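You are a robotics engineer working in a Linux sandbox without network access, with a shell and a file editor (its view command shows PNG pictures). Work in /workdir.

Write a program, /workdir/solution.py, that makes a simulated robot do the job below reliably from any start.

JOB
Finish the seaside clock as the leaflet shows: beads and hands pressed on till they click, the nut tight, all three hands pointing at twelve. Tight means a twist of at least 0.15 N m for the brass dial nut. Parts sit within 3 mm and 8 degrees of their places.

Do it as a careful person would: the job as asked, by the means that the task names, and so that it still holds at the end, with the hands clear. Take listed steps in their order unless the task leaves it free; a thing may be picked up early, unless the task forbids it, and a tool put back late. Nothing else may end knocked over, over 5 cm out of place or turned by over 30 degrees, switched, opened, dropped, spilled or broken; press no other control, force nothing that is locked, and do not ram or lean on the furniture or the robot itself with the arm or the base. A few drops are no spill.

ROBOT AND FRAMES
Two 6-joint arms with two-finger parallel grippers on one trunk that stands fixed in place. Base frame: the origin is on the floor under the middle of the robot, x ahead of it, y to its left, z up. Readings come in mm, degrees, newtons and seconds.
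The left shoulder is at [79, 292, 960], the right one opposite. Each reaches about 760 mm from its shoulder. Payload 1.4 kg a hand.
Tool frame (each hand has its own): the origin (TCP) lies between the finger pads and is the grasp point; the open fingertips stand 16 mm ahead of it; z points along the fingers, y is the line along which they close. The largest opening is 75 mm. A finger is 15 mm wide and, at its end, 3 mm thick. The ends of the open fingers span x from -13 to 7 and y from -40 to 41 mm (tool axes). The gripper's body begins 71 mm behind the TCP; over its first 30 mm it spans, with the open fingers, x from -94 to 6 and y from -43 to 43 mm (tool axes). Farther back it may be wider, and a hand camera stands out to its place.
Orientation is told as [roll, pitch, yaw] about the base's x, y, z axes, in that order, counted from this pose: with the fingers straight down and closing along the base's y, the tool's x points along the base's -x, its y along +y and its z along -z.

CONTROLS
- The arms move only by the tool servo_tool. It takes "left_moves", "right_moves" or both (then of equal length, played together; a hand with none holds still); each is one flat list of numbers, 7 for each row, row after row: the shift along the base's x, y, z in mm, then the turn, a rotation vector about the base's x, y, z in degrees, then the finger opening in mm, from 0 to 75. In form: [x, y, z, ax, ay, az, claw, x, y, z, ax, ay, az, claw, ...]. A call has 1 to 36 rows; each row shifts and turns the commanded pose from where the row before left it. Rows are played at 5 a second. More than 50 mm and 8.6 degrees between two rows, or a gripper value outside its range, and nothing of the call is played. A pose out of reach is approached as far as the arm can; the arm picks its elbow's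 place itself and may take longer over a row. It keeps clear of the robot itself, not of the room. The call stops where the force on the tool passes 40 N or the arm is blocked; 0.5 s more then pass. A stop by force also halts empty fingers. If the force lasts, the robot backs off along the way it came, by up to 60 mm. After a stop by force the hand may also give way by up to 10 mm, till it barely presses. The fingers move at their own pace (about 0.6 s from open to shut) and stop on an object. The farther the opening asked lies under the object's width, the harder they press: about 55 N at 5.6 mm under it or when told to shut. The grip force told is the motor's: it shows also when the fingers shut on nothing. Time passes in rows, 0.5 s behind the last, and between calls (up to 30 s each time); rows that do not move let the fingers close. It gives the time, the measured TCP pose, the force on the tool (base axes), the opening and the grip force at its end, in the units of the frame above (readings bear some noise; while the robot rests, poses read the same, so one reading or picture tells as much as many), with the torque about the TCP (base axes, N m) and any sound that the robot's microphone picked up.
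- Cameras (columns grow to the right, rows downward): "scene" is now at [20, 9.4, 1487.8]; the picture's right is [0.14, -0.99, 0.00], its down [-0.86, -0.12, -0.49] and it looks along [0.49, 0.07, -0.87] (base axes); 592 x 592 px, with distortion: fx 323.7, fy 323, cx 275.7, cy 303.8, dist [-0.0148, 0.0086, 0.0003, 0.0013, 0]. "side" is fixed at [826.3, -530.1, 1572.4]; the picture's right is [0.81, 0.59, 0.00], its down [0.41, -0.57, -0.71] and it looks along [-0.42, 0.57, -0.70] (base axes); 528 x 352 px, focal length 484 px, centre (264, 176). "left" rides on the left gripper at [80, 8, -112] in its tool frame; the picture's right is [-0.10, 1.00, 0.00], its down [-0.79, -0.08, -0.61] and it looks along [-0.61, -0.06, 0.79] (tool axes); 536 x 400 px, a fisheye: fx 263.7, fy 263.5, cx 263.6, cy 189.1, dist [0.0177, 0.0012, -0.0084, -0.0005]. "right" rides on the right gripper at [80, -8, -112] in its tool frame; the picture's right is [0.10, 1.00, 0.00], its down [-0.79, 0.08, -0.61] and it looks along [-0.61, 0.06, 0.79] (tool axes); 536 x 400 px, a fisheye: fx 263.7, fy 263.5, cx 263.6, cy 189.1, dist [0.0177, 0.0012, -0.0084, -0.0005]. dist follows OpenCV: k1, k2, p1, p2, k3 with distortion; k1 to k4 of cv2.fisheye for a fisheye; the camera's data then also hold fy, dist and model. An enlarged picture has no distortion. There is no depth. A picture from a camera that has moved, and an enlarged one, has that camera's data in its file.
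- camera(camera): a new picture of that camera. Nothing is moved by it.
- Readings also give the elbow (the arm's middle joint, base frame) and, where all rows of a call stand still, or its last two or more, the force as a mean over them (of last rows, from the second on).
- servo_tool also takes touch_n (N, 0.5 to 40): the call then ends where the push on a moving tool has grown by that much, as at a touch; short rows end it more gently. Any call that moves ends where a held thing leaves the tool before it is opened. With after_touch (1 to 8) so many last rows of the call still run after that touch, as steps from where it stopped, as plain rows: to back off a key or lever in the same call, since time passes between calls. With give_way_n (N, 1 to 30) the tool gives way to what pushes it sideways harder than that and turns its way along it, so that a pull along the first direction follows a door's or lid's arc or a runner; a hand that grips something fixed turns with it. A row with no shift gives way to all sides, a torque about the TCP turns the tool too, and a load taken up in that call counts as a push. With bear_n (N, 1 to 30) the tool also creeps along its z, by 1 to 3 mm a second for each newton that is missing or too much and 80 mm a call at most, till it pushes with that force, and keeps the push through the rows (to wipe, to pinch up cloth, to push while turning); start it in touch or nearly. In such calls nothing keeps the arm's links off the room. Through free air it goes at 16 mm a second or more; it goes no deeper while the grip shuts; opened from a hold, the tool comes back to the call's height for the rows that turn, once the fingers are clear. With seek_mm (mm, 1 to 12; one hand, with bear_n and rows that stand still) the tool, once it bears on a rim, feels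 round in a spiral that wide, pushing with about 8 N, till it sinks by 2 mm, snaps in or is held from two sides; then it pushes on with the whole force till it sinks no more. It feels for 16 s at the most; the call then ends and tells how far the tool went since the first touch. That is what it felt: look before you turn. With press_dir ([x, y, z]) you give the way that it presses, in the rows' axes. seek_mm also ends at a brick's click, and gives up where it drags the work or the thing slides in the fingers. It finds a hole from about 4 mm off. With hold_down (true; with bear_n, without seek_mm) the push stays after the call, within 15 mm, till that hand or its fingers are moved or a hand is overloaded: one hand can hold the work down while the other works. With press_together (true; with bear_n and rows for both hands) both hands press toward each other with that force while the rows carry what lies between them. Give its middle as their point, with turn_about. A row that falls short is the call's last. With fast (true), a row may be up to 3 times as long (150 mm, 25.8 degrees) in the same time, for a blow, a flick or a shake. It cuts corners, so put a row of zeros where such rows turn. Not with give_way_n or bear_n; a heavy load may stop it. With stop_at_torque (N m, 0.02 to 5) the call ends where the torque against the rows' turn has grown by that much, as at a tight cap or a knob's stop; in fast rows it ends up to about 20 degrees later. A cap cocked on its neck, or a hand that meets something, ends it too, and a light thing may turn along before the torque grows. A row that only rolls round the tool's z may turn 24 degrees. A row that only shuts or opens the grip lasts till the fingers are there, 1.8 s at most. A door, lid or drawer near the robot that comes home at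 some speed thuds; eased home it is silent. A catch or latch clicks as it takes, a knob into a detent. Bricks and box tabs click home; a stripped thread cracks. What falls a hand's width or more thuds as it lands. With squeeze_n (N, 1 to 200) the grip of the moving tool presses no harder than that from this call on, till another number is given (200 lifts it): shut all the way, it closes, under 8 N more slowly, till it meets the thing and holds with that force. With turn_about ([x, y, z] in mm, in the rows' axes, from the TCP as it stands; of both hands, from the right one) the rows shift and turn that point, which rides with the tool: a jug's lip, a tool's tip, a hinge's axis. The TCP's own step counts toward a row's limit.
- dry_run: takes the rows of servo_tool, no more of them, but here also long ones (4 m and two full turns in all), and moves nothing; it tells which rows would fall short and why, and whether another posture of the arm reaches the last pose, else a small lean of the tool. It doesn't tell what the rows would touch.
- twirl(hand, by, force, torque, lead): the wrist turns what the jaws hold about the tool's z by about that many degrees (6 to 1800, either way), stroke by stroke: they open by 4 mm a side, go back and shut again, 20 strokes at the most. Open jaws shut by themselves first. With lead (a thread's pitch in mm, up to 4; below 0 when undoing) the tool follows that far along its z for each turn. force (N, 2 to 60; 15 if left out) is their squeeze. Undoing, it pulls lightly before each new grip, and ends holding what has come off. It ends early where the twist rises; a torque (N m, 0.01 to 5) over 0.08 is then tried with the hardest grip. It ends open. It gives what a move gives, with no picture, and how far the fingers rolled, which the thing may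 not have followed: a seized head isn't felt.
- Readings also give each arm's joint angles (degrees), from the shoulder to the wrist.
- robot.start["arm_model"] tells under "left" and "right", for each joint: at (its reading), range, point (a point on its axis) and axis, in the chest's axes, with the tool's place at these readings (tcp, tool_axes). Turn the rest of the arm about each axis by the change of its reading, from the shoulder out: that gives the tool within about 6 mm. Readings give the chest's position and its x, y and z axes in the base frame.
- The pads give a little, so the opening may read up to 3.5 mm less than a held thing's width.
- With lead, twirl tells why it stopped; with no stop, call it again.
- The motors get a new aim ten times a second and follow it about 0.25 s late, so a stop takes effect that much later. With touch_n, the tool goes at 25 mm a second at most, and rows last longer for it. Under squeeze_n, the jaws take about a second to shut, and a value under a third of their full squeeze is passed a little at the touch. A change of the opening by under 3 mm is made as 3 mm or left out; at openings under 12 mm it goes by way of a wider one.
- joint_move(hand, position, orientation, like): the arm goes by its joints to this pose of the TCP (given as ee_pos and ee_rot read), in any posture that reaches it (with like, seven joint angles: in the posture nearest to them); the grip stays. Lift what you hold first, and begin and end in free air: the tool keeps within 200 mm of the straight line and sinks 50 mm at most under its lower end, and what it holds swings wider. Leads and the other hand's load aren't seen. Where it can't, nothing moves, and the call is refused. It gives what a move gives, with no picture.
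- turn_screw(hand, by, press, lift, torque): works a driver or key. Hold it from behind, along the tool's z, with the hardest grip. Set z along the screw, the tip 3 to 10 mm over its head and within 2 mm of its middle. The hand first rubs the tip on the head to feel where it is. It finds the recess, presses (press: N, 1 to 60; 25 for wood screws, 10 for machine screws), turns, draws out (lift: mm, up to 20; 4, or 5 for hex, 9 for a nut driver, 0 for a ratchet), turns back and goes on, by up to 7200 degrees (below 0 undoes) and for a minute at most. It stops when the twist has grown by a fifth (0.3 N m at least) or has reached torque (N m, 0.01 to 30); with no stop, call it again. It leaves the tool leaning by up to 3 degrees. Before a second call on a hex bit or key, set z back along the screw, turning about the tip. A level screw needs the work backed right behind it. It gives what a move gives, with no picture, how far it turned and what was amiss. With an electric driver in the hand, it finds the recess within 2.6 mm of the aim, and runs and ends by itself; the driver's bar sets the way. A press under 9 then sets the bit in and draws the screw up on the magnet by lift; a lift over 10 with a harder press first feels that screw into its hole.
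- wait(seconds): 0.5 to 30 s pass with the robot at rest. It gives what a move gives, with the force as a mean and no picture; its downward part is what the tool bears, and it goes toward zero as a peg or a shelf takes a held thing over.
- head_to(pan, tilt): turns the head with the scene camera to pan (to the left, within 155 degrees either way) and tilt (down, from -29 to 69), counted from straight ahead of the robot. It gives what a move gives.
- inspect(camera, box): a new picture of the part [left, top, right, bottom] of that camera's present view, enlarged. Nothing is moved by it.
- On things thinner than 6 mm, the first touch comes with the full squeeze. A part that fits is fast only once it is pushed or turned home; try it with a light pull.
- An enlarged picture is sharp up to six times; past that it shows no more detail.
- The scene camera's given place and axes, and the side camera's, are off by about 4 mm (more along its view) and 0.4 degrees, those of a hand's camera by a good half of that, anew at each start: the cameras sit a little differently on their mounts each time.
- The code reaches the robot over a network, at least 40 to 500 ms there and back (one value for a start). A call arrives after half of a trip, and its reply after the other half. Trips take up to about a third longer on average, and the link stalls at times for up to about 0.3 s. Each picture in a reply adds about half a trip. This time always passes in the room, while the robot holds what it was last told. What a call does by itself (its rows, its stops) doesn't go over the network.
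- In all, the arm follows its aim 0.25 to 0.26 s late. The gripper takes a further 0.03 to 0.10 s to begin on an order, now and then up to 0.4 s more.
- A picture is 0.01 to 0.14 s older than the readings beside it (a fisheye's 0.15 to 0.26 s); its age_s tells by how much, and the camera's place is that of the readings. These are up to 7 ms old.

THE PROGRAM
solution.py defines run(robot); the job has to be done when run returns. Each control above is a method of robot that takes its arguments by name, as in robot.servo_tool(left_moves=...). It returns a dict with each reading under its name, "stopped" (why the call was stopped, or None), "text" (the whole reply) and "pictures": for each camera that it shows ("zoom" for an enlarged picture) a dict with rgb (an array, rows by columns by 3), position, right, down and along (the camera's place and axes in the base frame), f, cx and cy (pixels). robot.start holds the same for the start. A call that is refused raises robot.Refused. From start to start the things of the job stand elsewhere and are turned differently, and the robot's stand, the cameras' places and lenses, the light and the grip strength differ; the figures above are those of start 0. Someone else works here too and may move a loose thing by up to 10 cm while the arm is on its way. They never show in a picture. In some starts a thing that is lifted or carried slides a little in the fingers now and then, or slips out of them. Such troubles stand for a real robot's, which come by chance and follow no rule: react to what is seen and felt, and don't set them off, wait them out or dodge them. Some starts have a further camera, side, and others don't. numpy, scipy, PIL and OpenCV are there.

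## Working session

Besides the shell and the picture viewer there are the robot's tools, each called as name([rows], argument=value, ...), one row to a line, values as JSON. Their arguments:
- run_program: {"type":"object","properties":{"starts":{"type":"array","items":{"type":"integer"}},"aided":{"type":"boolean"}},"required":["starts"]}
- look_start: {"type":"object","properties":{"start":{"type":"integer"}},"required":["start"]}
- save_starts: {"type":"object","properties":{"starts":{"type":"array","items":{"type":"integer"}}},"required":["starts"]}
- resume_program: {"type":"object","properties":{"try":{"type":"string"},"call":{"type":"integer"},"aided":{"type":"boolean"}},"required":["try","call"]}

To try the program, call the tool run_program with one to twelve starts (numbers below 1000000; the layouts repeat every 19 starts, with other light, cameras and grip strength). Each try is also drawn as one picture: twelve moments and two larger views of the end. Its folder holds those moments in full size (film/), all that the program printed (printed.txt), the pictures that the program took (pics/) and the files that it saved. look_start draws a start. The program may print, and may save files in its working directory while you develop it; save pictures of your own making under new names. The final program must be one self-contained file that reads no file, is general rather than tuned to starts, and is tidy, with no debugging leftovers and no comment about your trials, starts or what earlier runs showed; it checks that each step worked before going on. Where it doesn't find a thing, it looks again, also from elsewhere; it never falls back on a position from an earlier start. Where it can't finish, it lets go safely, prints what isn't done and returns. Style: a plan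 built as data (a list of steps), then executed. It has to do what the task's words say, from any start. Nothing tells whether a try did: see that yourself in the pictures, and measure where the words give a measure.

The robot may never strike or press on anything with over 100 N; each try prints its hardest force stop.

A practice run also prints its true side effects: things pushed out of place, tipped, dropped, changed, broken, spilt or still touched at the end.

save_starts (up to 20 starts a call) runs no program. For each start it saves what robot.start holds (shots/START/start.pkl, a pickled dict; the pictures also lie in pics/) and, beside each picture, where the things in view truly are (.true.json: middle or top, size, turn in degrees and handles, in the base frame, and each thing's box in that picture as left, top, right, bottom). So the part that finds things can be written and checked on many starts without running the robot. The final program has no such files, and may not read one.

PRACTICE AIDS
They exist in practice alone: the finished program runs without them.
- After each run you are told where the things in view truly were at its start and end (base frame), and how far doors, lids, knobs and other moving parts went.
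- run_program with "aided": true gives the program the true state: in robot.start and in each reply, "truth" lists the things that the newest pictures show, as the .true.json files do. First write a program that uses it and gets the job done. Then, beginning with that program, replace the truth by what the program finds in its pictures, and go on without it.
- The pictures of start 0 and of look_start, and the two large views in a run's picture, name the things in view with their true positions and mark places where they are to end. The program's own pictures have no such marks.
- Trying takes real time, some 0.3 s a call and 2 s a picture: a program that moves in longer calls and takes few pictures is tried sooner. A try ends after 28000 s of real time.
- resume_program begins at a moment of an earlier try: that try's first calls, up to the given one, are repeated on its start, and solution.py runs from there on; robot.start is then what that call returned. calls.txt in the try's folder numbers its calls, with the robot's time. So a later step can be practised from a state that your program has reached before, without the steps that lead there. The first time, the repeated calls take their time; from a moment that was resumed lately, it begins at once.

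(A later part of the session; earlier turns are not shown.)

```bash
cd /workdir && cat src/c_edges.py src/d_dial.py
```

```text
# ------------------------------------------------------------------- edges

class Shape:
    """A round part in its own frame: origin in the middle of its underside, z up its axis, x along its blade."""

    BLADE_Z = 1.0

    def __init__(self, radius, height, bore=0.0, through=True, seam=0.0, chamfer=0.0, dome=0.0, blade=()):
        self.radius, self.height, self.bore, self.through = radius, height, bore, through
        self.seam, self.chamfer, self.middle = seam, chamfer, UP * height / 2
        self.blade = np.array([(*corner, self.BLADE_Z) for corner in blade]).reshape(-1, 3)
        self.round, self.reversible = not blade, through and not blade
        self.hub = self if self.round else Shape(radius, height, bore, through, seam, chamfer)
        rim = circle(12) * radius
        self.hull = np.vstack([rim, rim + UP * height, 0.6 * rim + UP * (height + dome), self.blade])

    def flipped(self, T):
        """The pose that fills the same space the other way up."""
        return T @ pose(2 * self.middle, turn([180, 0, 0]))

    def drop(self, axes):
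        """How far the lowest point lies under the middle."""
        return -((self.hull - self.middle) @ axes[2]).min()

    def marks(self, T, eye):
        """Points that an eye sees: on the wall, on the face's rim and nearer its middle."""
        e, ring = unit(apply(inverse(T), eye)), circle(20)
        wall = ring[ring @ e > 0.2] * self.radius
        face, z = ring[:len(ring) * (abs(e[2]) > 0.2)], UP * self.height * (e[2] > 0)
        groups = (np.vstack([wall + 0.6 * self.middle, wall + 1.4 * self.middle]),
                  face * 0.87 * self.radius + z, face * max(0.47 * self.radius, self.bore + 1.1) + z)
        return [apply(T, points) for points in groups]

    def edges(self, T, eye, count=48):
        """Points on the edges that an eye sees, and the edges' directions there."""
        e = apply(inverse(T), eye)
        ring = circle(count)
        around = np.cross(UP, ring)
        facing, sparse = ring @ e > self.radius, np.arange(count) % 3 == 0
        above, below = e[2] > self.height, e[2] < 0
        circles = [(self.radius, 0.0, facing | below),
                   (self.radius, self.height - self.chamfer, facing | above),
                   (self.radius - self.chamfer, self.height, np.full(count, above and self.chamfer > 0)),
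                   (self.radius, self.seam, facing & sparse & (self.seam > 0)),
                   (self.bore, 0.0, sparse & (below and self.bore > 0)),
                   (self.bore, self.height, sparse & (above and self.bore > 0 and self.through))]
        points = [ring[seen] * radius + z * UP for radius, z, seen in circles]
        ways = [around[seen] for _, _, seen in circles]
        off_axis = np.hypot(e[0], e[1])
        if off_axis > self.radius:
            spread = np.degrees(np.arccos(self.radius / off_axis))
            steps = int(count / 6 * self.height / self.radius * off_axis / np.linalg.norm(e))
            for side in (-1, 1):
                rise = (np.arange(steps) + 0.5)[:, None] / max(steps, 1) * self.height * UP
                points.append(level(heading_of(e) + side * spread) * self.radius + rise)
                ways.append(np.tile(UP, (steps, 1)))
        for side in (-1, 1):
            corners = self.blade * [1, side, 1]
            for a, b in zip(corners, corners[1:]):
                line = np.linspace(a, b, int(np.linalg.norm(b - a) / 2.5) + 3)[1:-1]
                on_top = line + (e - line) * (self.height - self.BLADE_Z) / max(e[2] - self.BLADE_Z, 1.0)
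                line = line[np.hypot(on_top[:, 0], on_top[:, 1]) > self.radius + 0.5]
                points.append(line)
                ways.append(np.tile(unit(b - a), (len(line), 1)))
        return apply(T, np.concatenate(points)), np.concatenate(ways) @ T[:3, :3].T


class Edges:
    """The colour edges of an enlarged picture, scaled to a given number of pixels for each mm at a point."""

    def __init__(self, view, point, density):
        self.view = view
        self.scale = min(1.0, density * np.linalg.norm(point - view.eye) / view.f[0])
        self.density = self.scale * view.f[0] / np.linalg.norm(point - view.eye)
        size = int(round(view.rgb.shape[1] * self.scale)), int(round(view.rgb.shape[0] * self.scale))
        self.scale = np.array(size) / view.rgb.shape[1::-1]
        image = blur(cv2.resize(np.sqrt(view.rgb.astype(np.float32) + 8), size, interpolation=cv2.INTER_AREA), 0.8)
        gx, gy = cv2.Sobel(image, -1, 1, 0), cv2.Sobel(image, -1, 0, 1)
        self.tensor = np.stack([(gx * gx).sum(-1), (gx * gy).sum(-1), (gy * gy).sum(-1)], -1)
        self.grain = 2.5 * np.median(self.tensor[..., 0] + self.tensor[..., 2]) + 0.25
        self.open = np.ones(self.tensor.shape[:2], np.float32)
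        for outline in view.blinds:
            cv2.fillConvexPoly(self.open, cv2.convexHull(np.rint(outline * self.scale).astype(np.int32)), 0.0)
        self.tensor *= self.open[..., None]
        self.maps = None

    def pixels(self, points):
        return (self.view.project(points) + 0.5) * self.scale - 0.5

    def normals(self, points, ways):
        uv = self.pixels(points)
        along = self.pixels(points + 0.1 * ways) - uv
        return uv, along[:, ::-1] * [1, -1] / (np.linalg.norm(along, axis=1, keepdims=True) + 1e-9)

    def strength(self, tensor, nx, ny):
        """How well the edges agree with a direction across them: 1 at best, 0 by chance."""
        across = tensor[..., 0] * nx * nx + 2 * tensor[..., 1] * nx * ny + tensor[..., 2] * ny * ny
        whole = tensor[..., 0] + tensor[..., 2]
        return ((across / (whole + 1e-6)) ** 4 - 0.27) / 0.73 * whole / (whole + self.grain)

    @staticmethod
    def read(image, uv):
        uv = uv.astype(np.float32)
        return cv2.remap(image, uv[..., 0], uv[..., 1], cv2.INTER_LINEAR, borderMode=cv2.BORDER_CONSTANT)

    def along(self, points, ways):
        """How well an edge shows along a line."""
        uv, n = self.normals(points, ways)
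        return self.strength(self.read(self.tensor, uv[None])[0], *n.T).mean()

    def score(self, shape, T):
        """How well a part's edges show, in the direction in which they show least."""
        uv, n = self.normals(*shape.edges(T, self.view.eye))
        due = (n.T * np.maximum(self.read(self.open, uv[None])[0], 0.1)) @ n
        shown = (n.T * self.strength(self.read(self.tensor, uv[None])[0], *n.T)) @ n
        return float(np.linalg.eigvals(np.linalg.solve(due + 0.5 * np.eye(2), shown)).real.min())

    def search(self, shape, T, reach):
        """The best place for a part within reach of T, moved across the line of sight: its score and pose."""
        if self.maps is None:
            angles = np.arange(12) * np.pi / 12
            self.maps = [blur(self.strength(self.tensor, np.cos(a), np.sin(a)), 0.7) for a in angles]
        uv, n = self.normals(*shape.edges(T, self.view.eye))
        bins = np.rint(np.arctan2(n[:, 1], n[:, 0]) * 12 / np.pi).astype(int) % 12
        span = int(reach * self.density) + 1
        total = np.zeros((2 * span + 1,) * 2, np.float32)
        shares = np.sum(n @ np.linalg.inv(n.T @ n + 0.5 * np.eye(2)) * n, 1).astype(np.float32) / 2
        for (u, v), k, share in zip(np.rint(uv).astype(int) - span, bins, shares):
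            block = share * self.maps[k][max(v, 0):max(v + 2 * span + 1, 0), max(u, 0):max(u + 2 * span + 1, 0)]
            total[max(-v, 0):max(-v, 0) + block.shape[0], max(-u, 0):max(-u, 0) + block.shape[1]] += block
        v, u = np.unravel_index(np.argmax(total), total.shape)
        depth = (T[:3, 3] - self.view.eye) @ self.view.T[:3, 2]
        shift = self.view.T[:3, :2] @ ((np.array([u, v]) - span) / self.scale / self.view.f * depth)
        return float(total[v, u]), shifted(T, shift)

    def refine(self, shape, T, doubt, widths=(1.0, 0.7, 0.5, 0.35, 0.25, 0.2)):
        """Fit a part's edges. doubt maps six free numbers of spread one to its shift and turn."""
        start, x = T, np.zeros(doubt.shape[1])
        centre = pose(shape.middle)

        def placed(x):
            return stepped(start @ centre, doubt @ x) @ inverse(centre)

        for width in widths:
            T = placed(x)
            points, ways = shape.edges(T, self.view.eye, 96)
            uv, n = self.normals(points, ways)
            sigma = max(width * self.density, 1.0)
            t = np.linspace(-2.5, 2.5, 31) * sigma
            tensor = self.read(self.tensor, uv[:, None] + n[:, None] * t[:, None])
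            fit = np.maximum(self.strength(tensor, n[:, :1], n[:, 1:]), 0)
            weight = fit ** 2 * np.sqrt(tensor[..., 0] + tensor[..., 2]) * np.exp(-0.5 * (t / sigma) ** 2)
            offset = (weight * t).sum(1) / (weight.sum(1) + 1e-9)
            trust = (fit * weight).sum(1) / (weight.sum(1) + 1e-9) / (1 + (offset / sigma) ** 2)
            local = apply(inverse(T), points)
            J = np.stack([((self.pixels(apply(placed(x + 0.01 * e), local)) - uv) * n).sum(1) / 0.01
                          for e in np.eye(len(x))], -1)
            weighted = J.T * trust / (0.4 * self.density) ** 2
            x = x + np.linalg.solve(weighted @ J + np.eye(len(x)), weighted @ (1.2 * offset) - x)
        return placed(x)


# -------------------------------------------------------------------- dial

DIAL_Z = 773.4
DIAL_RADIUS = 95.0
PIN_CIRCLE, PIN_HEIGHT = 77.0, 5.0
PIN = Shape(2.5, PIN_HEIGHT, chamfer=0.9)
RIM = Shape(DIAL_RADIUS, 0.1)
PRINT_STEP = 0.4


def pin_foot(hour):
    """A pin's foot in the dial's frame: x toward twelve, z up, origin on the face."""
    return level(-30.0 * hour) * PIN_CIRCLE


def peak(score):
    """Place of the largest value of a map, to a fraction of a cell, or None at its border."""
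    i, j = np.unravel_index(np.argmax(score), score.shape)
    if not (0 < i < score.shape[0] - 1 and 0 < j < score.shape[1] - 1):
        return None
    lines = (score[i - 1:i + 2, j], score[i, j - 1:j + 2])
    return np.array([i, j]) + [0.5 * (a - c) / min(a - 2 * b + c, -1e-9) for a, b, c in lines]


def spot_dial(view):
    """Rough middle of the dial in a wide picture."""
    grid = level_grid(np.arange(150, 800, 3.0), np.arange(-450, 500, 3.0), DIAL_Z)
    rgb = view.sample(grid).astype(float)
    labels, _ = ndimage.label(ndimage.binary_closing(rgb[..., 2] > 1.25 * rgb[..., 0] + 20))
    for k in np.argsort(-np.bincount(labels.ravel())[1:])[:4]:
        points = grid[labels == k + 1][:, :2].astype(np.float32)
        centre, radius = cv2.minEnclosingCircle(points)
        if abs(radius - DIAL_RADIUS) < 12 and len(points) * 9 > 0.35 * np.pi * radius ** 2:
            return np.r_[centre, DIAL_Z]
    return None


class Dial:
    """The dial's place, and its print as the mark by which a camera finds its own pose."""

    SPAN = np.arange(-96, 96.01, PRINT_STEP)
    PATCH = 16

    def __init__(self, view, rough):
        self.T = self._find_pins(view, rough)
        self.grid = level_grid(self.SPAN, self.SPAN, 0)
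        face = view.sample(apply(self.T, self.grid))
        self.print, self.colours = self._detail(face), blur(face, 2.0)
        self.patches = self._choose_patches(view)

    @property
    def centre(self):
        return self.T[:3, 3]

    @property
    def heading(self):
        return heading_of(self.T[:3, 0])

    @staticmethod
    def _find_pins(view, rough):
        """The dial's pose from its ring of pins; the ring also corrects the pose of the view."""
        coarse, fine = Edges(view, rough, 0.8), Edges(view, rough, 10)
        rim = coarse.refine(RIM, pose(rough), 10 * np.eye(6)[:, :3], (5, 4, 3, 2, 1.5, 1))[:3, 3]
        centre = view.on_level(view.project(rim), DIAL_Z)
        view.T = shifted(view.T, centre - rim)
        grid = level_grid(centre[0] + Dial.SPAN, centre[1] + Dial.SPAN, DIAL_Z)
        rgb, radius = view.sample(grid), level_distance(grid, centre)
        sand = (radius > 60) & (radius < 88) & (rgb[..., 0] > rgb[..., 2])
        if not sand.any():
            raise Trouble("the dial's beach is not in view")

        def ring_at(heading):
            return [fine.search(PIN, pose(centre + turn([0, 0, heading]) @ pin_foot(h)), 1.6) for h in range(12)]

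        headings = heading_of(centre - grid[sand].mean(0)) + np.arange(-14, 14.1, 1.0)
        twelve = max(headings, key=lambda heading: sum(score for score, _ in ring_at(heading)))
        found, model = [], []
        for hour, (_, T) in enumerate(ring_at(twelve)):
            T = fine.refine(PIN, fine.search(PIN, T, 1.5)[1], np.eye(6)[:, :2], (0.3,) * 5)
            if fine.score(PIN, T) > 0.3:
                found.append(T[:3, 3])
                model.append(pin_foot(hour))
        if len(found) < 9:
            raise Trouble("the dial's pins are not all in view")
        pixels, first = view.project(found), view.T.copy()

        def misfit(x):
            lean = turn([x[4], x[5], 0])
            view.T = pose(centre + x[3] * lean @ (first[:3, 3] - centre), lean @ first[:3, :3])
            ring = centre + [x[0], x[1], 0] + np.array(model) @ turn([0, 0, x[2]]).T
            return np.r_[(ring - view.on_level(pixels, DIAL_Z))[:, :2].ravel() / 0.1, x[4:] / 0.4]

        x = least_squares(misfit, [0, 0, twelve, 1, 0, 0], loss="soft_l1").x
        if np.median(np.abs(misfit(x))) > 3:
            raise Trouble("the dial's pins do not form a ring")
        return pose(centre + [x[0], x[1], 0], turn([0, 0, x[2]]))

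    @staticmethod
    def _detail(rgb):
        grey = rgb.astype(np.float32) @ np.float32([0.65, 0.35, 0.0])
        return blur(grey, 1.0) - blur(grey, 5.0)

    def _choose_patches(self, view):
        eye = apply(inverse(self.T), view.eye)
        free = np.linalg.norm(self.grid, axis=-1) < 92
        for foot, height, radius in [(np.zeros(3), 36, 7)] + [(pin_foot(h), 7, 4.5) for h in range(12)]:
            for z in np.linspace(0, height, 10):
                shadow = eye + (foot + z * UP - eye) * eye[2] / (eye[2] - z)
                free &= np.linalg.norm(self.grid - shadow, axis=-1) > radius
        size = 2 * self.PATCH + 1
        corner = np.sqrt(np.maximum(cv2.cornerMinEigenVal(self.print, size - 8, 3), 0))
        free = ndimage.minimum_filter(free, size - 6)
        good = free & (corner > 0.12 * np.percentile(corner[free], 95))
        cells = range(self.PATCH + 2, len(self.SPAN) - self.PATCH - 2, 15)
        return [(i, j) for i in cells for j in cells if good[i, j]]

    def follow(self, view, rough):
        """Find the dial again by its print, wherever it has got to; tells whether that worked."""
        before, coarse = self.T, self.grid[::4, ::4]
        known = self.colours[40:-40:4, 40:-40:4]
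        source, tried = blur(view.rgb, 1.5), []
        for heading in np.arange(-180, 180, 3.0):
            T = pose(rough, turn([0, 0, heading]))
            score = cv2.matchTemplate(view.sample(apply(T, coarse), source), known, cv2.TM_CCOEFF_NORMED)
            offset = (np.array(np.unravel_index(np.argmax(score), score.shape)) - 10) * 4 * PRINT_STEP
            tried.append((score.max(), T @ pose([*offset, 0])))
        self.T = max(tried, key=lambda entry: entry[0])[1]
        for reach in (6.0, 2.0):
            points, places = self._matches(view, view.T, reach)
            M = None if points is None else cv2.estimateAffinePartial2D(
                np.float32(points[:, :2]), np.float32(places[:, :2]), ransacReprojThreshold=0.8)[0]
            if M is None:
                self.T = before
                return False
            self.T = pose([*M @ [*self.T[:2, 3], 1], DIAL_Z], turn([0, 0, self.heading + heading_of(M[:, 0])]))
        return True

    def _matches(self, view, T, reach):
        """Points of the print, and the pixels at which the picture shows them."""
        n, pad = self.PATCH, int(reach / PRINT_STEP)
        span = self.SPAN[0] + np.arange(-pad, len(self.SPAN) + pad) * PRINT_STEP
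        grid = apply(self.T, level_grid(span, span, 0))
        density = view.f[0] * PRINT_STEP / np.linalg.norm(T[:3, 3] - self.T[:3, 3])
        source = blur(view.rgb, 0.35 * density) if density > 1.5 else view.rgb
        seen = self._detail(view.sample(grid, source, T))
        inside = view.inside(view.project(grid, T), 2)
        points, places = [], []
        for i, j in self.patches:
            if not inside[i + pad, j + pad]:
                continue
            score = cv2.matchTemplate(seen[i - n:i + n + 2 * pad + 1, j - n:j + n + 2 * pad + 1],
                                      self.print[i - n:i + n + 1, j - n:j + n + 1], cv2.TM_CCOEFF_NORMED)
            at = peak(score)
            if at is not None and score.max() > 0.55:
                points.append(self.grid[i, j])
                places.append(self.grid[i, j] + np.r_[at - pad, 0] * PRINT_STEP)
        if len(points) < 8:
            return None, None
        return apply(self.T, points), apply(self.T, places)

    def locate(self, view):
        """The true pose of the camera that took a picture of the dial, or None."""
        wide = [(40.0, pitch, side) for side in (0, 5, -5) for pitch in (0, 4, -4, 8, -8)]
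        for reach, pitch, side in [(8.0, 0, 0), (20.0, 0, 0), *wide]:
            T = self._fit_camera(view, view.T @ pose([0, 0, 0], turn([pitch, side, 0])), reach)
            if T is not None:
                return T
        return None

    def _fit_camera(self, view, guess, reach):
        T = guess
        for stage, search in enumerate((reach, 3.0, 1.6)):
            points, places = self._matches(view, T, search)
            if points is None:
                return None
            _, keep = cv2.findHomography(points[:, :2], places[:, :2], cv2.RANSAC, 1.2 if stage == 0 else 0.6)
            if keep is None or keep.sum() < 18:
                return None
            keep = keep.ravel() > 0
            points, rays = points[keep], (places[keep] - T[:3, 3]) @ T[:3, :3]

            def misfit(step):
                S = stepped(T, step)
                out = rays @ S[:3, :3].T
                hit = S[:3, 3] + out * (DIAL_Z - S[2, 3]) / out[:, 2:]
                return np.r_[(hit - points)[:, :2].ravel() / 0.15, difference(S, guess) / ([30] * 3 + [6] * 3)]

            fit = least_squares(misfit, np.zeros(6), loss="soft_l1", diff_step=None, x_scale=[1] * 3 + [0.3] * 3)
            T = stepped(T, fit.x)
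        return T
```

```bash
cd /workdir && ls runs/039_start201 && cat runs/039_start201/printed.txt | tail -20; grep -n "TROUBLE" -B25 -A25 runs/039_start201/log.txt | cut -c1-220
```

```text
calls.txt
film
film.png
log.txt
log0.pkl
log1.pkl
pics
printed.txt
sights.pkl
solution.py
The clock is finished.
447- press 0 [ 3.9 -2.7  9.2] [1.34, -0.46, -0.64]
448- settle True 1 [-0.4  0.7  0.2] sag -0.1
449- sight 216 True [ 0.6 -0.9 -1.3  0.1  0.3 -0. ] 
450- settle True 1 [-0.2  0.2  0.1] sag -0.2
451- press 3.0 [ 1.8 -1.8  7.1] [-2.05, 2.94, 2.98]
452- sight 217 True [ 0.6 -1.3  1.4 -0.1 -0.2 -0. ] 
453-  refit 218 0.29 [ 0.   0.  -0.   0.1 -0.1 -0. ] tool [ 7.6 -1.  22. ] w 31.1
454- load True [ 2.7 -3.   8.4] 
455- press 0 [ 3.2 -3.1  9.2] [1.23, 0.33, -1.3]
456- settle True 3 [ 0.4 -1.3  1.1] sag 0.5
457- sight 219 True [ 1.8 -1.7 -1.1  0.1  0.2  0. ] 
458- settle True 6 [-0.3 -0.1  0.3] sag 0.6
459- press 3.0 [-0.9 -1.  -0.3] [2.92, -2.36, 2.28]
460- sight 220 True [-2.9  3.9  0.8 -0.1 -0.2  0. ] DIAL MOVED [-7.   6.3  0.   0.   0.   0. ]
461-  refit 221 0.28 [ 0.1  0.1 -0.  -0.9 -0.7 -0. ] tool [ 7.5 -0.9 22. ] w 31.1
462- load True [ 3.7 -2.6  0.5] 
463- press 0 [ 4.1 -2.9  1.1] [-0.27, 0.61, -0.87]
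464- settle False 4 [-2.4  2.3 -0.3] sag 1.3
465- sight 222 True [ 3.7 -3.3 -0.8  0.2  0.4 -0.1] 
466- settle True 4 [ 0.   0.1 -0.8] sag 0.2
467- press 3.0 [ 1.8 -0.9 -0.2] [-0.16, 0.72, 1.86]
468- sight 223 True [ 1.2 -2.   0.5 -0.2 -0.4 -0.1] 
469-  refit 224 0.22 [ 0.   0.  -0.  -0.3 -0.3 -0. ] tool [ 7.5 -0.9 22. ] w 31.1
470- load True [ 3.5 -2.7  0.3] 
471- press 0 [ 4.1 -3.1  0.6] [2.57, -1.23, -0.55]
472:TROUBLE carry_out the collar does not go over the arbor | call 738 pic 224 | carry_out thread
473-RECOVER call 738
474- note n0.76 h0.68 s0.64 m0.64 y0.41
475- PUT_DOWN call 753
476-  rest 1.1 hd 10 tilt 16 lean 2 [381.3 359.4 740. ]
477-   refit 235 0.41 [ 0.  -0.1  0.  -0.3 -0.2 -0. ] tool [ 7.6 -1.  22. ] w 31.1
478-  load True [-89.4 394.3 -22.4] 
479-   refit 237 0.78 [ 0.5  0.1 -0.5  0.1 -0.1 -0.3] tool [19.2  1.2 42. ] w 43.0
480-  examine 236 collar s0.41 lean1 hd177 [381.2 358.9 740.4] -> collar s0.78 lean0 hd-144 [375.6 360.5 740. ]
481-===== the collar on the arbor AGAIN call 761 t 834.1
482- sight 238 True [-0.4  0.2  0.  -0.  -0.1  0.1] 
483- refit 240 -0.00 [ 0.4 -0.5  0.3 -0.2  0.5  0. ] tool [ 6.6 -3.2 50. ] w 74.9
484-on_post None
485-find collar s0.78 lean0 hd-144 [375.6 360.5 740. ]
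486-way left cost 0.4 hd 11 tilt 12 pinch None direct 1.2s
487- refit 242 0.85 [ 0.4  0.1 -0.3 -0.  -0.1 -0.4] tool [11.   0.9 46.7] w 64.0
488-examine 241 collar s0.78 lean0 hd-144 [375.6 360.5 740. ] -> collar s0.86 lean0 hd-156 [374.9 361.3 740. ]
489-refit 243 0.84 [ 0.6  0.  -0.9  0.2  0.   0. ] tool [10.9  0.8 47. ] w 64.0
490-correct 0.8
491-settle True 2 [ 0.6  0.3 -0.5] sag 0.1
492-refit 244 0.61 [ 0.5 -0.9  0.   0.2 -0.  -0.1] tool [ 3.3 -1.1 17.6] w 45.1
493-correct -0.0
494-refit 245 0.63 [-0.   1.2  0.   0.1  0.   0.1] tool [ 3.1  0.  17.7] w 32.2
495-THREAD call 784
496- sight 246 True [-0.5  0.   0.1 -0.   0.  -0.1] 
497-  refit 247 0.64 [ 0.   0.   0.1  0.4  0.4 -0. ] tool [ 3.1  0.1 17.5] w 32.2
```

```bash
cd /workdir && grep -n "DIAL MOVED\|=====\|follow" runs/039_start201/log.txt | cut -c1-200; echo; grep -c "DIAL MOVED" runs/03[89]_*/log.txt; sed -n 415,447p runs/039_start201/log.txt | cut -c1-200
```

```text
15:===== the red bead on the pin at 12  call 48 t 70.2
43:===== the yellow bead on the pin at 3  call 92 t 111.1
73:===== the yellow bead on the pin at 6  call 129 t 147.2
102:===== the yellow bead on the pin at 9  call 163 t 181.2
131:===== the pink bead on the pin at 1  call 208 t 231.9
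162:===== the pink bead on the pin at 5  call 253 t 278.9
191:===== the pink bead on the pin at 7  call 289 t 315.3
221:===== the pink bead on the pin at 11  call 334 t 362.7
252:===== the white bead on the pin at 2  call 373 t 402.6
286:===== the white bead on the pin at 4  call 413 t 442.7
315:===== the white bead on the pin at 8  call 453 t 482.9
348:===== the white bead on the pin at 10  call 493 t 524.2
376:===== the collar on the arbor  call 535 t 571.2
411: sight 202 True [-4.2  3.   1.9 -0.2 -0.3  0.2] DIAL MOVED [-7.6  4.6  0.   0.   0.   0. ]
424: sight 207 True [-3.2  2.4 -0.1 -0.   0.2  0.1] DIAL MOVED [-7.   6.8  0.   0.   0.   0.1]
433: sight 210 True [-4.3  2.1 -1.   0.1  0.2 -0.1] DIAL MOVED [-10.6   8.5   0.    0.    0.    0. ]
444: sight 214 True [-5.6  4.6  0.8 -0.2 -0.4  0.1] DIAL MOVED [-8.3  5.1  0.   0.   0.  -0.1]
460: sight 220 True [-2.9  3.9  0.8 -0.1 -0.2  0. ] DIAL MOVED [-7.   6.3  0.   0.   0.   0. ]
481:===== the collar on the arbor AGAIN call 761 t 834.1
510:===== the nut on the arbor  call 812 t 895.3
631:===== the hour hand on the arbor  call 1028 t 1349.5
664:===== the minute hand on the arbor  call 1071 t 1399.5
695:===== the second hand on the arbor  call 1114 t 1443.1

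runs/038_start158/log.txt:0
runs/038_start160/log.txt:0
runs/038_start161/log.txt:0
runs/038_start162/log.txt:0
runs/038_start164/log.txt:0
runs/038_start165/log.txt:0
runs/038_start169/log.txt:0
runs/038_start170/log.txt:0
runs/038_start171/log.txt:0
runs/038_start173/log.txt:0
runs/038_start174/log.txt:0
runs/038_start176/log.txt:0
runs/039_start190/log.txt:0
runs/039_start191/log.txt:0
runs/039_start192/log.txt:0
runs/039_start193/log.txt:0
runs/039_start194/log.txt:0
runs/039_start195/log.txt:0
runs/039_start197/log.txt:0
runs/039_start199/log.txt:0
runs/039_start201/log.txt:5
runs/039_start204/log.txt:0
runs/039_start205/log.txt:0
runs/039_start206/log.txt:0
 settle True 2 [-0.2  0.5  1. ] sag 0.4
 sight 204 True [ 1.4 -1.2 -1.4  0.1  0.1  0. ] 
 settle True 7 [-0.1  0.2 -0.9] sag 0.3
 press 3.0 [ 1.5 -1.3  7.7] [1.11, -1.23, 2.93]
 sight 205 True [ 1.8 -1.2  0.6 -0.  -0.2 -0.1] 
  refit 206 0.29 [-0.  -0.  -0.  -0.2 -0.2 -0. ] tool [ 7.5 -0.9 21.9] w 31.1
 load True [ 3.6 -2.2  8.3] 
 press 0 [ 4.3 -1.7  9. ] [3.79, -3.41, 1.11]
 settle False 4 [-1.5  2.4  0.1] sag 0.5
 sight 207 True [-3.2  2.4 -0.1 -0.   0.2  0.1] DIAL MOVED [-7.   6.8  0.   0.   0.   0.1]
 settle False 10 [-0.3  0.1  0.8] sag 1.1
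 press 3.0 [-0.9 -1.4  2.9] [0.47, -0.7, 2.1]
 sight 208 True [ 4.3 -2.1  0.3 -0.1 -0.3  0.1] 
  refit 209 0.28 [ 0.   0.  -0.  -0.4 -0.4 -0. ] tool [ 7.5 -0.9 21.9] w 31.1
 load True [ 3.9 -2.7  3.2] 
 press 0 [ 4.4 -3.2  3.8] [2.25, -1.82, -0.62]
  press 0 [-4.2  3.2 13.6] [6.05, -5.28, -0.65]
 settle False 5 [-4.7  4.  -2.9] HELD UP
 sight 210 True [-4.3  2.1 -1.   0.1  0.2 -0.1] DIAL MOVED [-10.6   8.5   0.    0.    0.    0. ]
 settle False 10 [-1.   0.9 -0.1] sag 0.9
 press 3.0 [-0.3 -0.5 -1.9] [0.9, -0.48, 0.98]
 sight 211 True [ 3.5 -3.1  0.4  0.  -0.1 -0.1] 
  refit 212 0.24 [-0.  -0.  -0.1 -0.5 -0.3 -0. ] tool [ 7.5 -0.9 22. ] w 31.1
 load True [ 3.7 -2.9 -1.5] 
 press 0 [ 4.  -3.1 -0.9] [-1.57, 2.51, -1.28]
 settle True 4 [-0.3  0.7 -0.1] sag 0.1
 sight 213 True [ 2.1 -1.6 -0.5  0.2  0.3  0. ] 
 settle False 10 [1.  0.  0.4] sag 0.3
 press 3.0 [ 0.8 -2.5  6.9] [1.4, -1.13, 3.72]
 sight 214 True [-5.6  4.6  0.8 -0.2 -0.4  0.1] DIAL MOVED [-8.3  5.1  0.   0.   0.  -0.1]
  refit 215 0.28 [-0.1 -0.1  0.  -0.3 -0.3 -0. ] tool [ 7.5 -1.  22. ] w 31.1
 load True [ 3.6 -2.6  7.8] 
 press 0 [ 3.9 -2.7  9.2] [1.34, -0.46, -0.64]
```

```bash
cd /workdir && cat src/h_job.py
```

```text
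# --------------------------------------------------------------------- job

# How far a part may be from where it is thought to be: mm along and degrees about x, y and z.
ON_GROUND = np.diag([4.0, 4.0, 0.25, 0.3, 0.3, 5.0])
BY_SIZE = np.diag([8.0, 8.0, 8.0, 0.3, 0.3, 5.0])
IN_HAND = np.diag([0.5, 0.5, 1.5, 2.0, 2.0, 3.0])
ON_POST = np.diag([0.15, 0.15, 3.0, 1.0, 1.0, 5.0])
NUDGES = [(0, 0), (0, 0), (0, 0), (0.9, 0), (-0.9, 0), (0, 0.8), (0, -0.8), (1.7, 0), (-1.7, 0), (0, 0)]
LIGHT_PUSH = 3.0
PUSHES = [(6, 9, 12, 16), (9, 16, 20, 24), (12, 20, 27, 31)]
SEATED, CLICKED = 2.4, 0.35
ASKEW = 8.0
NUT_PUSH = 10.0
# The twist asked for, and room for the wrist's own friction.
TIGHT = 0.15 + 0.1
ATTEMPTS = 8


def station(arm, outward, reach, z, tilt):
    """A tool pose on an arm's own side, at this bearing and distance from its foot."""
    heading = outward if arm.hand == "left" else -outward
    return pose([*(SHOULDER[arm.hand] + level(heading) * reach)[:2], z], attitude(heading, tilt))


class Job:
    """Carries out the steps of the plan."""

    def __init__(self, robot):
        self.link = Link(robot)
        self.arms = [Arm(self.link, hand) for hand in HANDS]
        self.arm, self.load, self.dial, self.bench = None, None, None, None
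        self.scene, self.scene_error, self.fumbles = None, None, 0

    # Getting ready

    def prepare(self):
        for arm in self.arms:
            self.use(arm)
            arm.move(station(arm, 10, 240, 930, 10))
            arm.measure_mount()
        self.use(None)
        self.find_dial()
        for arm in self.arms:
            self.use(arm)
            self.calibrate()
        misses = [difference(T, forward(arm.hand, q)) for arm in self.arms for q, T, _ in arm.sightings]
        self.bench = Bench(self.dial, np.mean(misses, 0))

    def use(self, arm):
        """Make this arm the working one; the other gets out of its way and out of the scene camera's."""
        if self.arm not in (None, arm):
            self.arm.travel(station(self.arm, 35, 190, 1000, 5))
        self.arm = arm

    def find_dial(self):
        for head in (None, (0, 60), (20, 55), (-20, 55), (0, 45)):
            if head:
                self.link.call("head_to", pan=head[0], tilt=head[1])
            wide = self.link.wide("scene")
            rough = spot_dial(wide)
            if rough is None and not self.dial:
                continue
            rough = apply(inverse(self.scene_error), self.dial.centre) if rough is None else rough
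            self.scene, view = wide.T, self.link.enlarge("scene", wide.T, rough, 115)
            if self.dial:
                view.T = self.scene_error @ view.T
                if self.dial.follow(view, rough):
                    return
                continue
            told = view.T
            try:
                self.dial = Dial(view, rough)
            except Trouble:
                continue
            self.scene_error = view.T @ inverse(told)
            return
        raise Trouble("the dial is not to be seen")

    def calibrate(self):
        """Learn the arm's errors by sighting the dial from a fan of poses."""
        arm, side = self.arm, 1 if self.arm.hand == "left" else -1
        bearing, distance = radial(arm.hand, self.dial.centre)
        arm.claw = 75.0
        for reach, height, tilt, aside, glance in (
                (min(distance - 20, 480), 110, 15, 0, 0), (max(distance - 230, 280), 120, 25, 0, 0),
                (min(distance - 40, 430), 90, 10, 0, 25), (min(distance - 40, 420), 110, 15, 25, -25),
                (300, 110, 20, 40, -35), (325, 65, -22, 0, 0)):
            point = SHOULDER[arm.hand] + level(bearing + side * aside) * reach
            arm.move(pose([*point[:2], DIAL_Z + height], attitude(bearing + side * glance, tilt)))
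            arm.sight(self.dial, settled=False)
        if len(arm.sightings) < 3:
            raise Trouble(f"the {arm.hand} camera does not show the dial")

    # Looking

    def sight(self):
        if not self.arm.sight(self.dial):
            raise Trouble("the dial is not where it was")
        self.bench.update()

    def scene_view(self, point, radius):
        view = self.link.enlarge("scene", self.scene, apply(inverse(self.scene_error), point), radius)
        view.T = self.scene_error @ view.T
        return view

    def scene_tiles(self, xs, ys):
        self.use(None)
        points = apply(self.bench.frame, level_grid(xs, ys, 757).reshape(-1, 3))
        return [Finder(self.scene_view(point, 125), point, self.bench.ground) for point in points]

    def peer_at(self, point, kind):
        """Take in what lies round a point, with a hand's camera."""
        ways = [Way(strain(arm, self.bench, T, 60), arm, None, T) for arm in self.arms
                for heading in headings_for(arm, point, 35) for tilt in (-28, -16, -4, 8, 20, 32)
                for T in (pinned(point, np.array([x, 0, 75]), attitude(heading, tilt)) for x in (-25, 25))
                if self.bench.in_sight(point, (T @ arm.mount)[:3, 3])]
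        way = cheapest(ways)
        if way.cost == np.inf:
            return
        self.use(way.arm)
        self.arm.claw = 75.0
        if self.arm.can_travel(way.goal):
            self.arm.travel(way.goal)
            finder = Finder(self.arm.look(point, 110), point, self.bench.ground)
            parts = [part for part in finder.everything(90, [kind]) if part.kind is kind]
            self.bench.note(parts, finder.view.eye, sure=True)

    def searches(self, kind):
        """Ever wider looks for a kind of part."""
        for ys in ((-360, -180, 0, 160, 300), (-520, 480)):
            tiles = self.scene_tiles((-125, 50), ys)
            for leaning in ([], [kind]):
                parts = [part for tile in tiles for part in tile.everything(125, leaning)]
                yield self.bench.note(parts, tiles[0].view.eye)
        doubtful = [middle_of(part) for part in self.bench.loose if part.score < SURE and part.kind.shape is kind.shape]
        sweep = apply(self.bench.frame, level_grid((-200, -70, 60), np.arange(-420, 421, 120), 755).reshape(-1, 3))
        for point in [*doubtful, *np.maximum(sweep, [178, -np.inf, 0])]:
            yield self.peer_at(point, kind)

    def find(self, step):
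        """The handiest loose part for a step."""
        def bother(part):
            return level_distance(middle_of(part), foot) + 3 * lean_of(part) - 300 * part.score

        foot = apply(self.dial.T, step.post.foot)
        for _ in itertools.chain([None], self.searches(step.kind)):
            parts = [part for part in self.bench.loose if part.kind is step.kind]
            if parts:
                return min(parts, key=bother)
        raise Trouble(f"no {step.kind.name} is to be seen")

    def refit(self, part, doubt, reach):
        """A part as the hand's camera shows it, near where it is thought to be."""
        hub, middle = part.kind.shape.hub, middle_of(part)
        view = self.arm.look(middle, hub.radius + reach + 4)
        coarse, fine, ray, fits = Edges(view, middle, 3), Edges(view, middle, 8), unit(middle - view.eye), []
        for span in (0.6, reach):
            T = nearest_along_sight(coarse.search(hub, part.T, span)[1], view.eye, part.T, doubt)
            T = fine.refine(hub, T, doubt)
            # With the fingers at its sides, a part shows its true size only face on.
            if doubt is not BY_SIZE and abs(ray @ T[:3, 2]) < 0.85:
                T = nearest_along_sight(T, view.eye, part.T, doubt)
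            fits.append(Part(part.kind, T, (coarse.score(hub, T) + fine.score(hub, T)) / 2))
        return max(fits, key=lambda fit: (fit.score * (0.4 + colour_score(view, fit.kind, fit.T))
                                          - 0.02 * np.linalg.norm(np.cross(middle_of(fit) - middle, ray))))

    def with_blade(self, part, span):
        """A part, turned about its axis by up to span to where the hand's camera shows its blade, if it has one."""
        shape = part.kind.shape
        if shape.round:
            return part
        middle = apply(part.T, shape.blade[-1] * 0.4 * (span < 90))
        edges = Edges(self.arm.look(middle, shape.blade[-1, 0] * (0.6 + span / 300)), middle, 5)
        T = part.T
        for spins, droops in ((np.arange(-span, span, 1.0), [0]), (np.arange(-3, 3.1, 0.25), range(-4, 5, 2))):
            poses = [T @ pose([0, 0, 0], turn([0, droop, spin])) for spin in spins for droop in droops]
            T = max(poses, key=lambda T: edges.search(shape, T, 0.15)[0])
        return part._replace(T=T)

    def gauge(self, part, trust):
        """A loose part, seen anew; its apparent size also tells how high the hand truly is."""
        seen, eye = self.refit(part, BY_SIZE, 5), self.arm.camera[:3, 3]
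        if seen.score < 0.45 and not self.bench.in_sight(middle_of(part), eye):
            return part
        if seen.score < SHOWS:
            raise Trouble(f"the {part.kind.name} is not where it was")
        shift = trust * np.clip(middle_of(part) - middle_of(seen), -8, 8) * UP
        self.arm.correct(shift)
        return seen._replace(T=at_height(shifted(seen.T, shift), part.kind.shape.middle, eye, middle_of(part)[2]))

    def identify(self, part, view):
        """What a close picture shows at the place of a part, or None."""
        shape, middle = part.kind.shape, middle_of(part)
        finder = Finder(view, middle, self.bench.ground, 3 if shape.round else 6, part.T[:3, 2])
        kinds = [kind for kind in KINDS if kind.shape is shape]
        seen = finder.recognise(middle, kinds, 16, least=SHOWS)
        if seen is None or seen.score < SURE or not lies_flat(part):
            seen = finder.recognise(middle, kinds, 16, True, least=SHOWS)
        return seen

    def examine(self, part):
        """Look closely at a loose part; gives what truly lies there, or None."""
        view = self.arm.look(middle_of(part), part.kind.shape.radius + 24)
        seen = self.identify(part, view)
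        if seen is None:
            return self.bench.dismiss(part)
        seen = self.with_blade(seen._replace(T=self.refit(seen, BY_SIZE, 2).T), 10)
        self.bench.forget(part)
        self.bench.note([seen], view.eye, sure=True)
        return self.bench.rested(seen, view.eye)

    def on_post(self, step):
        """The step's part if it is on its post, or None."""
        self.sight()
        shape, seat = step.kind.shape, self.dial.T @ step.pose
        low = -5.0 if step.fastening == "screw" else 0.0
        view = self.arm.look(seat[:3, 3], shape.radius + 12 + step.post.ledges[0] - step.seat)
        edges = Edges(view, seat[:3, 3], 3)
        poses = [shifted(seat, UP * z) for z in np.arange(low - 1, step.post.ledges[0] - step.seat + 1, 0.4)]
        T = max(poses, key=lambda T: edges.search(shape.hub, T, 0.6)[0] * (0.5 + colour_score(view, step.kind, T)))
        part = self.refit(Part(step.kind, T, 0.0), ON_POST, 1.5)
        shows = min(part.score, colour_score(view, step.kind, T)) > SHOWS
        return part if shows and step.gap(part) > low - 4 else None

    # Handling

    @property
    def carried(self):
        return self.load._replace(T=self.arm.tool @ self.load.T)

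    def check_load(self, has_travelled=False):
        """See how the part sits in the fingers by now; tells whether it shows.

        It may slide or tip on the way. On its post, a wide search could take the part under it for it.
        """
        seen = self.refit(self.carried, IN_HAND, 6 if has_travelled else 2)
        if self.arm.opening < 4:
            raise Trouble(f"the {seen.kind.name} has slipped from the fingers")
        if has_travelled and seen.score < SHOWS + 0.05:
            middle, across = middle_of(self.carried), self.arm.tool[:3, 1]
            tipped = [self.carried._replace(T=pinned(middle, middle, turn(across * angle)) @ self.carried.T)
                      for angle in (-30, -15, 15, 30)]
            best = max((self.refit(part, IN_HAND, 6) for part in tipped), key=lambda fit: fit.score)
            seen = best if best.score > seen.score + 0.15 else seen
        if seen.score > SHOWS:
            self.load = as_held(seen, self.arm.tool)
        return seen.score > SHOWS

    def shut_on(self, part, grip):
        """Shut the fingers; lightly where they catch only an edge, from which a hard grip would shoot the part off."""
        squeeze = 200 if grip.is_full(part) else 15
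        if abs(self.arm.grip(0, rows=2, squeeze_n=squeeze) + 1.5 - grip.width(part)) > 3.5:
            self.fumbles += 1
            raise Trouble(f"the fingers did not shut on the {part.kind.name}")
        self.fumbles = 0

    def approach(self, part, way):
        """Bring the open fingers over a loose part; gives it as seen from there, or None if it lies otherwise."""
        self.use(way.arm)
        self.arm.claw = 2 * part.kind.shape.radius + 2.5 * FINGER_ROOM
        above = shifted(way.grip.on(part), 28 * UP)
        eye = (above @ self.arm.mount)[:3, 3]
        ahead = next((x for x in range(0, 60, 5) if self.bench.past_base(middle_of(part), eye + [x, 0, 0])), 0)
        lookout = shifted(above, [ahead, 0, 0])
        if not self.arm.can_travel(lookout, way.grip.on(part)):
            return None
        self.arm.travel(lookout)
        found = self.examine(part)
        if found is None:
            self.arm.failed_poses.append(above)
        return self.gauge(found, 0.9) if found and found.kind is part.kind and alike(found, part) else None

    def drag(self, part, rake):
        """Draw a part out of a tight place, with the fingertips following the ground."""
        arm, start = self.arm, behind(part, rake.pull)
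        arm.grip(0)
        arm.move(shifted(rake.on(part), 4 * UP), speed=6)
        arm.settle(rake.on(part), rake.point, within=1.0, height=1.5)
        arm.sink(rake.point, 5)
        arm.press(rake.point, LIGHT_PUSH)
        spare = part.kind.shape.height - 4.5
        arm.trace([shifted(arm.tool, step + UP * min(self.bench.ground(start + step) + spare - rake.floor, 0))
                   for step in np.outer(np.linspace(0.06, 1, 16), rake.pull)], rake.point, LIGHT_PUSH, speed=2.5)
        arm.press(rake.point, 0)
        self.withdraw()
        arm.grip(70, rows=3)
        self.bench.forget(part)
        self.examine(part._replace(T=shifted(part.T, 0.65 * rake.pull)))

    def pick(self, part, grip):
        """Take up a loose part. A pinch goes as deep as the place lets it."""
        arm, found = self.arm, part
        deeper = -UP * (grip.pinch or 0) * min(1.2 + self.fumbles, 3)
        arm.claw = grip.width(part) + FINGER_ROOM
        arm.move(shifted(grip.on(part), 16 * UP), speed=10)
        arm.move(shifted(grip.on(part), 2 * UP), speed=6)
        for _ in range(4):
            arm.settle(shifted(grip.on(part), deeper), grip.point, within=0.9, height=0.7, tries=4)
            part = self.gauge(part, 0.7)
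            miss = apply(arm.tool, grip.point) - apply(grip.on(part), grip.point) - deeper
            if np.hypot(*miss[:2]) < 2 and abs(miss[2]) < 1.2:
                break
        self.shut_on(part, grip)
        self.load = as_held(self.refit(part, ON_GROUND, 3), arm.tool)
        self.bench.forget(found)
        arm.move(shifted(arm.tool, 14 * UP), speed=5)

    def let_go(self):
        self.load = None
        self.arm.grip(min(self.arm.opening + FINGER_ROOM, 75.0), rows=2)

    def withdraw(self):
        self.arm.move(shifted(self.arm.tool, np.clip(TRAVEL_Z + 10 - self.arm.tool[2, 3], 0, 22) * UP), speed=8)

    def put_down(self, taker):
        """Lay the held part on a free spot, as nearly upright as the wrist allows."""
        arm, way = self.arm, way_to_rest(self.arm, self.bench, self.load, taker)
        if way.cost == np.inf:
            raise Trouble(f"there is no room to put the {self.load.kind.name} down")
        goal = resting(self.load, way.grip.axes, way.goal)
        arm.travel(shifted(goal, 12 * UP), higher=max(goal[2, 3] - way.goal[2] - 20, 0))
        self.check_load(has_travelled=True)
        arm.move(resting(self.load, way.grip.axes, way.goal), speed=4)
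        part = self.carried
        self.let_go()
        self.withdraw()
        if part.kind.shape.round or lies_flat(part):
            self.examine(part)

    def fetch(self, step):
        """Get a part for the step into the fingers, turning it over or passing it to the other arm as needed."""
        relay_cost = 4.0
        for _ in range(14):
            part = self.find(step)
            way, taker = way_to_fetch(self.arms, self.bench, part, step, relay_cost)
            if way.cost == np.inf or self.fumbles > 2 * lies_flat(part) and not way.grip.is_full(part):
                way = min(way_to_drag(self.arms, self.bench, part), way, key=lambda way: way.cost == np.inf)
            if way.cost == np.inf:
                self.bench.dismiss(part)
                continue
            part = self.approach(part, way)
            if part and isinstance(way.grip, Rake):
                self.fumbles = 0
                self.drag(part, way.grip)
            elif part:
                self.pick(part, way.grip)
                if way.goal is not None:
                    return
                self.put_down(taker)
                relay_cost *= 2
        raise Trouble(f"the {step.kind.name} cannot be got into a grip that fits")

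    def is_down(self, step, ledges):
        """Whether the held part has gone over its post. How far it is from the camera is known least well."""
        T, seat = self.carried.T, self.dial.T @ step.pose
        likely = nearest_along_sight(T, self.arm.camera[:3, 3], shifted(seat, UP * step.gap(self.carried)), IN_HAND)
        return (likely[2, 3] - seat[2, 3] < max(0.5 * ledges[-1], 2.6) and np.linalg.norm(likely - T) < 5
                and level_distance(likely[:3, 3], seat[:3, 3]) < step.kind.shape.bore + 0.4)

    def ledge_under_load(self, step, ledges):
        """The ledge of the post on which the held part bears; this also tells how the part sits in the hand."""
        height, T = step.gap(self.carried), self.carried.T
        ledge = ledges[np.argmin(np.abs(ledges - height))]
        if abs(ledge - height) < 4 and level_distance(T[:3, 3], apply(self.dial.T, step.post.foot)) < 6:
            rests = at_height(T, np.zeros(3), self.arm.camera[:3, 3], T[2, 3] + ledge - height)
            self.load = as_held(self.load._replace(T=rests), self.arm.tool)
        return ledge

    def feel(self):
        """Let the held part bear lightly on what is under it, and see where it is."""
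        self.arm.press(self.load.T[:3, 3], LIGHT_PUSH)
        self.sight()
        self.check_load()

    def thread(self, step):
        """Lower the held part over its post, down to its seat or till it clicks, and let go of it."""
        arm, way = self.arm, way_to_seat(self.arm, self.bench, self.load, step)
        if way.cost == np.inf:
            raise Trouble(f"{step.post.name} is out of reach in this grip")
        ledges = np.array([z - step.seat for z in step.post.ledges if z > step.seat + 2])
        ledge, pushes = ledges[0], list(PUSHES)

        def over(offset):
            return shifted(self.dial.T @ way.goal @ inverse(self.load.T), offset)

        arm.travel(over(UP * (ledge + 14)))
        self.sight()
        shows = self.check_load(has_travelled=True)
        self.load = as_held(self.with_blade(self.carried, 30), arm.tool)
        fits = shows and way_to_seat(arm, self.bench, self.load, step).cost < np.inf
        for nudge in NUDGES:
            if not fits or strain(arm, self.bench, over(4 * UP), 2 * step.kind.shape.radius) > way.cost + 12:
                raise Trouble(f"the {step.kind.name} has shifted in the fingers")
            point = self.load.T[:3, 3]
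            slant = arm.sinking(point)[0]
            hover = UP * ledge - 2.5 * slant + turn([0, 0, tool_heading(arm.hand, arm.tool)]) @ [*nudge, 0]
            arm.settle(over(hover), point, within=1.0, height=1.0, slant=slant, tries=4)
            self.sight()
            arm.settle(over(hover), point, within=0.35, height=1.2, slant=slant)
            arm.sink(point, 6.5)
            if ledge > 6.5:
                arm.drive(arm.joints_to(over(0 * UP))[0] - arm.links, speed=3, touching=True)
            self.feel()
            down = self.is_down(step, ledges)
            if down and step.fastening == "click" and not self.press_home(pushes.pop(0)):
                self.feel()
            ledge = self.ledge_under_load(step, ledges)
            arm.press(point, 0)
            if self.clicked or down and step.fastening != "click":
                return self.let_go()
            if not pushes:
                if step.kind.shape.through:
                    # An open hub looks alike from both sides, and clicks only the right way up.
                    self.load = self.load._replace(T=step.kind.shape.flipped(self.load.T))
                raise Trouble(f"the {step.kind.name} does not click")
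            arm.move(shifted(arm.tool, 3 * UP), speed=3)
        raise Trouble(f"the {step.kind.name} does not go over {step.post.name}")

    # Making fast

    @property
    def clicked(self):
        """Whether the step's part has snapped home and not popped off again."""
        return self.link.heard.rfind("snap") > self.link.heard.rfind("pop")

    def press_home(self, forces):
        """Push the held part down ever harder, unless it slides off; tells whether it clicked."""
        start = self.carried.T[:3, 3]
        for force in itertools.takewhile(lambda _: not self.clicked, forces):
            self.arm.press(self.load.T[:3, 3], force)
            if level_distance(self.carried.T[:3, 3], start) > 2 + force / 8:
                break
        return self.clicked

    def seated(self, step):
        """The step's part, once it is seen or heard to be on its seat."""
        part = self.on_post(step)
        if part and step.gap(part) < SEATED:
            return part
        if not self.clicked:
            raise Trouble(f"the {step.kind.name} does not sit on {step.post.name}")
        return Part(step.kind, self.dial.T @ step.pose, 0.0)

    def take_again(self, part, grip):
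        """Shut the fingers on a part that is on its post; gives the part as they hold it."""
        if not any(self.arm.settle(grip.on(part), grip.point, within=slack, height=0.8 * slack, tries=6)
                   for slack in (1.0, 1.2, 1.5)):
            raise Trouble(f"the fingers do not get round the {part.kind.name}")
        self.shut_on(part, grip)
        return as_held(part, self.arm.tool)

    def turned(self, angles):
        """The tool's pose, turned clockwise about the arbor by each of these angles."""
        axis = self.dial.centre
        return [pinned(axis, axis, turn([0, 0, -angle])) @ self.arm.tool for angle in angles]

    def stroke(self, point, sweep):
        """Turn the held nut by this angle or till it is tight; gives the greatest twist that it took."""
        arm, first = self.arm, tool_heading(self.arm.hand, self.arm.tool)
        poses, twist = self.turned(np.arange(3, sweep + 1, 3)), 0.0
        arm.press(point, NUT_PUSH)
        try:
            arm.trace(poses, point, NUT_PUSH, stop_at_torque=TIGHT)
        except Stopped:
            self.sight()
            poses = self.turned(np.arange(2, min(sweep - first + tool_heading(arm.hand, arm.tool), 50), 2))
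            arm.press(point, NUT_PUSH)
            for T in itertools.takewhile(lambda _: twist < TIGHT + 0.1, poses):
                arm.trace([T], point, NUT_PUSH)
                twist = max(twist, arm.reading("wrist_torque")[2])
        arm.press(point, 0)
        self.let_go()
        return twist

    def screw(self, step):
        """Turn the nut down onto the collar, stroke by stroke, till it is tight."""
        part = self.seated(step)
        _, arm, grip, sweep = widest_stroke(self.arms, self.bench, part)
        self.use(arm)
        arm.claw = grip.width(part) + FINGER_ROOM
        arm.travel(shifted(grip.on(part), 4 * UP))
        for _ in range(3600 // sweep):
            twist = self.stroke(self.take_again(self.seated(step), grip).T[:3, 3], sweep)
            if twist > TIGHT and self.seated(step).T[2, 3] < DIAL_Z + COLLAR.shape.height + 0.8:
                return
            headings = np.linspace(tool_heading(arm.hand, arm.tool), grip.heading, 12)
            arm.trace([shifted(grip._replace(heading=heading).on(part), 2 * UP) for heading in headings])
        raise Trouble("the nut does not get tight")

    # Whole steps

    def resume(self, step):
        """Seat a part that an earlier attempt left on its post; tells whether there is one."""
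        part = Part(step.kind, self.dial.T @ step.pose, 0.0)
        for height in (step.post.ledges[0] - step.seat + 14, 12):
            way = way_to_reach(self.arms, self.bench, part)
            self.use(way.arm)
            self.arm.claw = 75.0
            self.arm.travel(shifted(way.grip.on(part), UP * height))
            part = self.on_post(step)
            if self.clicked or part is None or step.gap(part) < (CLICKED if step.fastening == "click" else SEATED):
                return self.clicked or part is not None
            part = self.with_blade(part, 180)
        self.arm.claw = way.grip.width(part) + FINGER_ROOM
        self.load = self.take_again(part, way.grip)
        self.withdraw()
        self.thread(step)
        return True

    def carry_out(self, step, again):
        """Do a step of the plan; gives the part in the dial's frame, as it is seen afterward."""
        if not (again and self.resume(step)):
            self.link.heard = ""
            self.fetch(step)
            self.thread(step)
        if step.fastening == "screw":
            self.screw(step)
        self.withdraw()
        if not step.kind.shape.round:
            self.arm.grip(72, rows=3)
        if "pop" in self.link.heard and not self.clicked:
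            self.link.heard = ""
            raise Trouble(f"the {step.kind.name} has come loose again")
        part = as_held(self.with_blade(self.seated(step), 40), self.dial.T)
        self.bench.fitted.append(part)
        self.bench.update()
        return part

    def recover(self):
        """Get the working hand clear and empty, and look at the bench anew."""
        arm = self.arm
        if arm:
            if self.clicked or not self.load or arm.opening < 4:
                self.let_go()
            self.withdraw()
        if self.bench:
            self.use(None)
            self.find_dial()
            self.bench.empty_spots.clear()
            next(self.searches(None))
        if self.load:
            self.use(arm)
            self.put_down(arm)

    def persist(self, action):
        """Do something, and again after setting things right where it goes wrong."""
        for attempt in range(ATTEMPTS):
            try:
                if attempt:
                    self.recover()
                return action(attempt > 0)
            except Trouble:
                if attempt == ATTEMPTS - 1:
                    raise


def run(robot):
    job, undone = Job(robot), list(PLAN)
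    try:
        job.persist(lambda _: job.prepare())
        for step in PLAN:
            part = job.persist(lambda again: job.carry_out(step, again))
            if step.kind.shape.round or abs(heading_of(part.T[:, 0])) < ASKEW:
                undone = [other for other in undone if other is not step]
        job.persist(lambda _: job.use(None))
    except Trouble as trouble:
        print(f"Stopped: {trouble}.")
        with suppress(Trouble):
            job.recover()
            job.use(None)
    print(f"Not done: {'; '.join(map(str, undone))}." if undone else "The clock is finished.")
```

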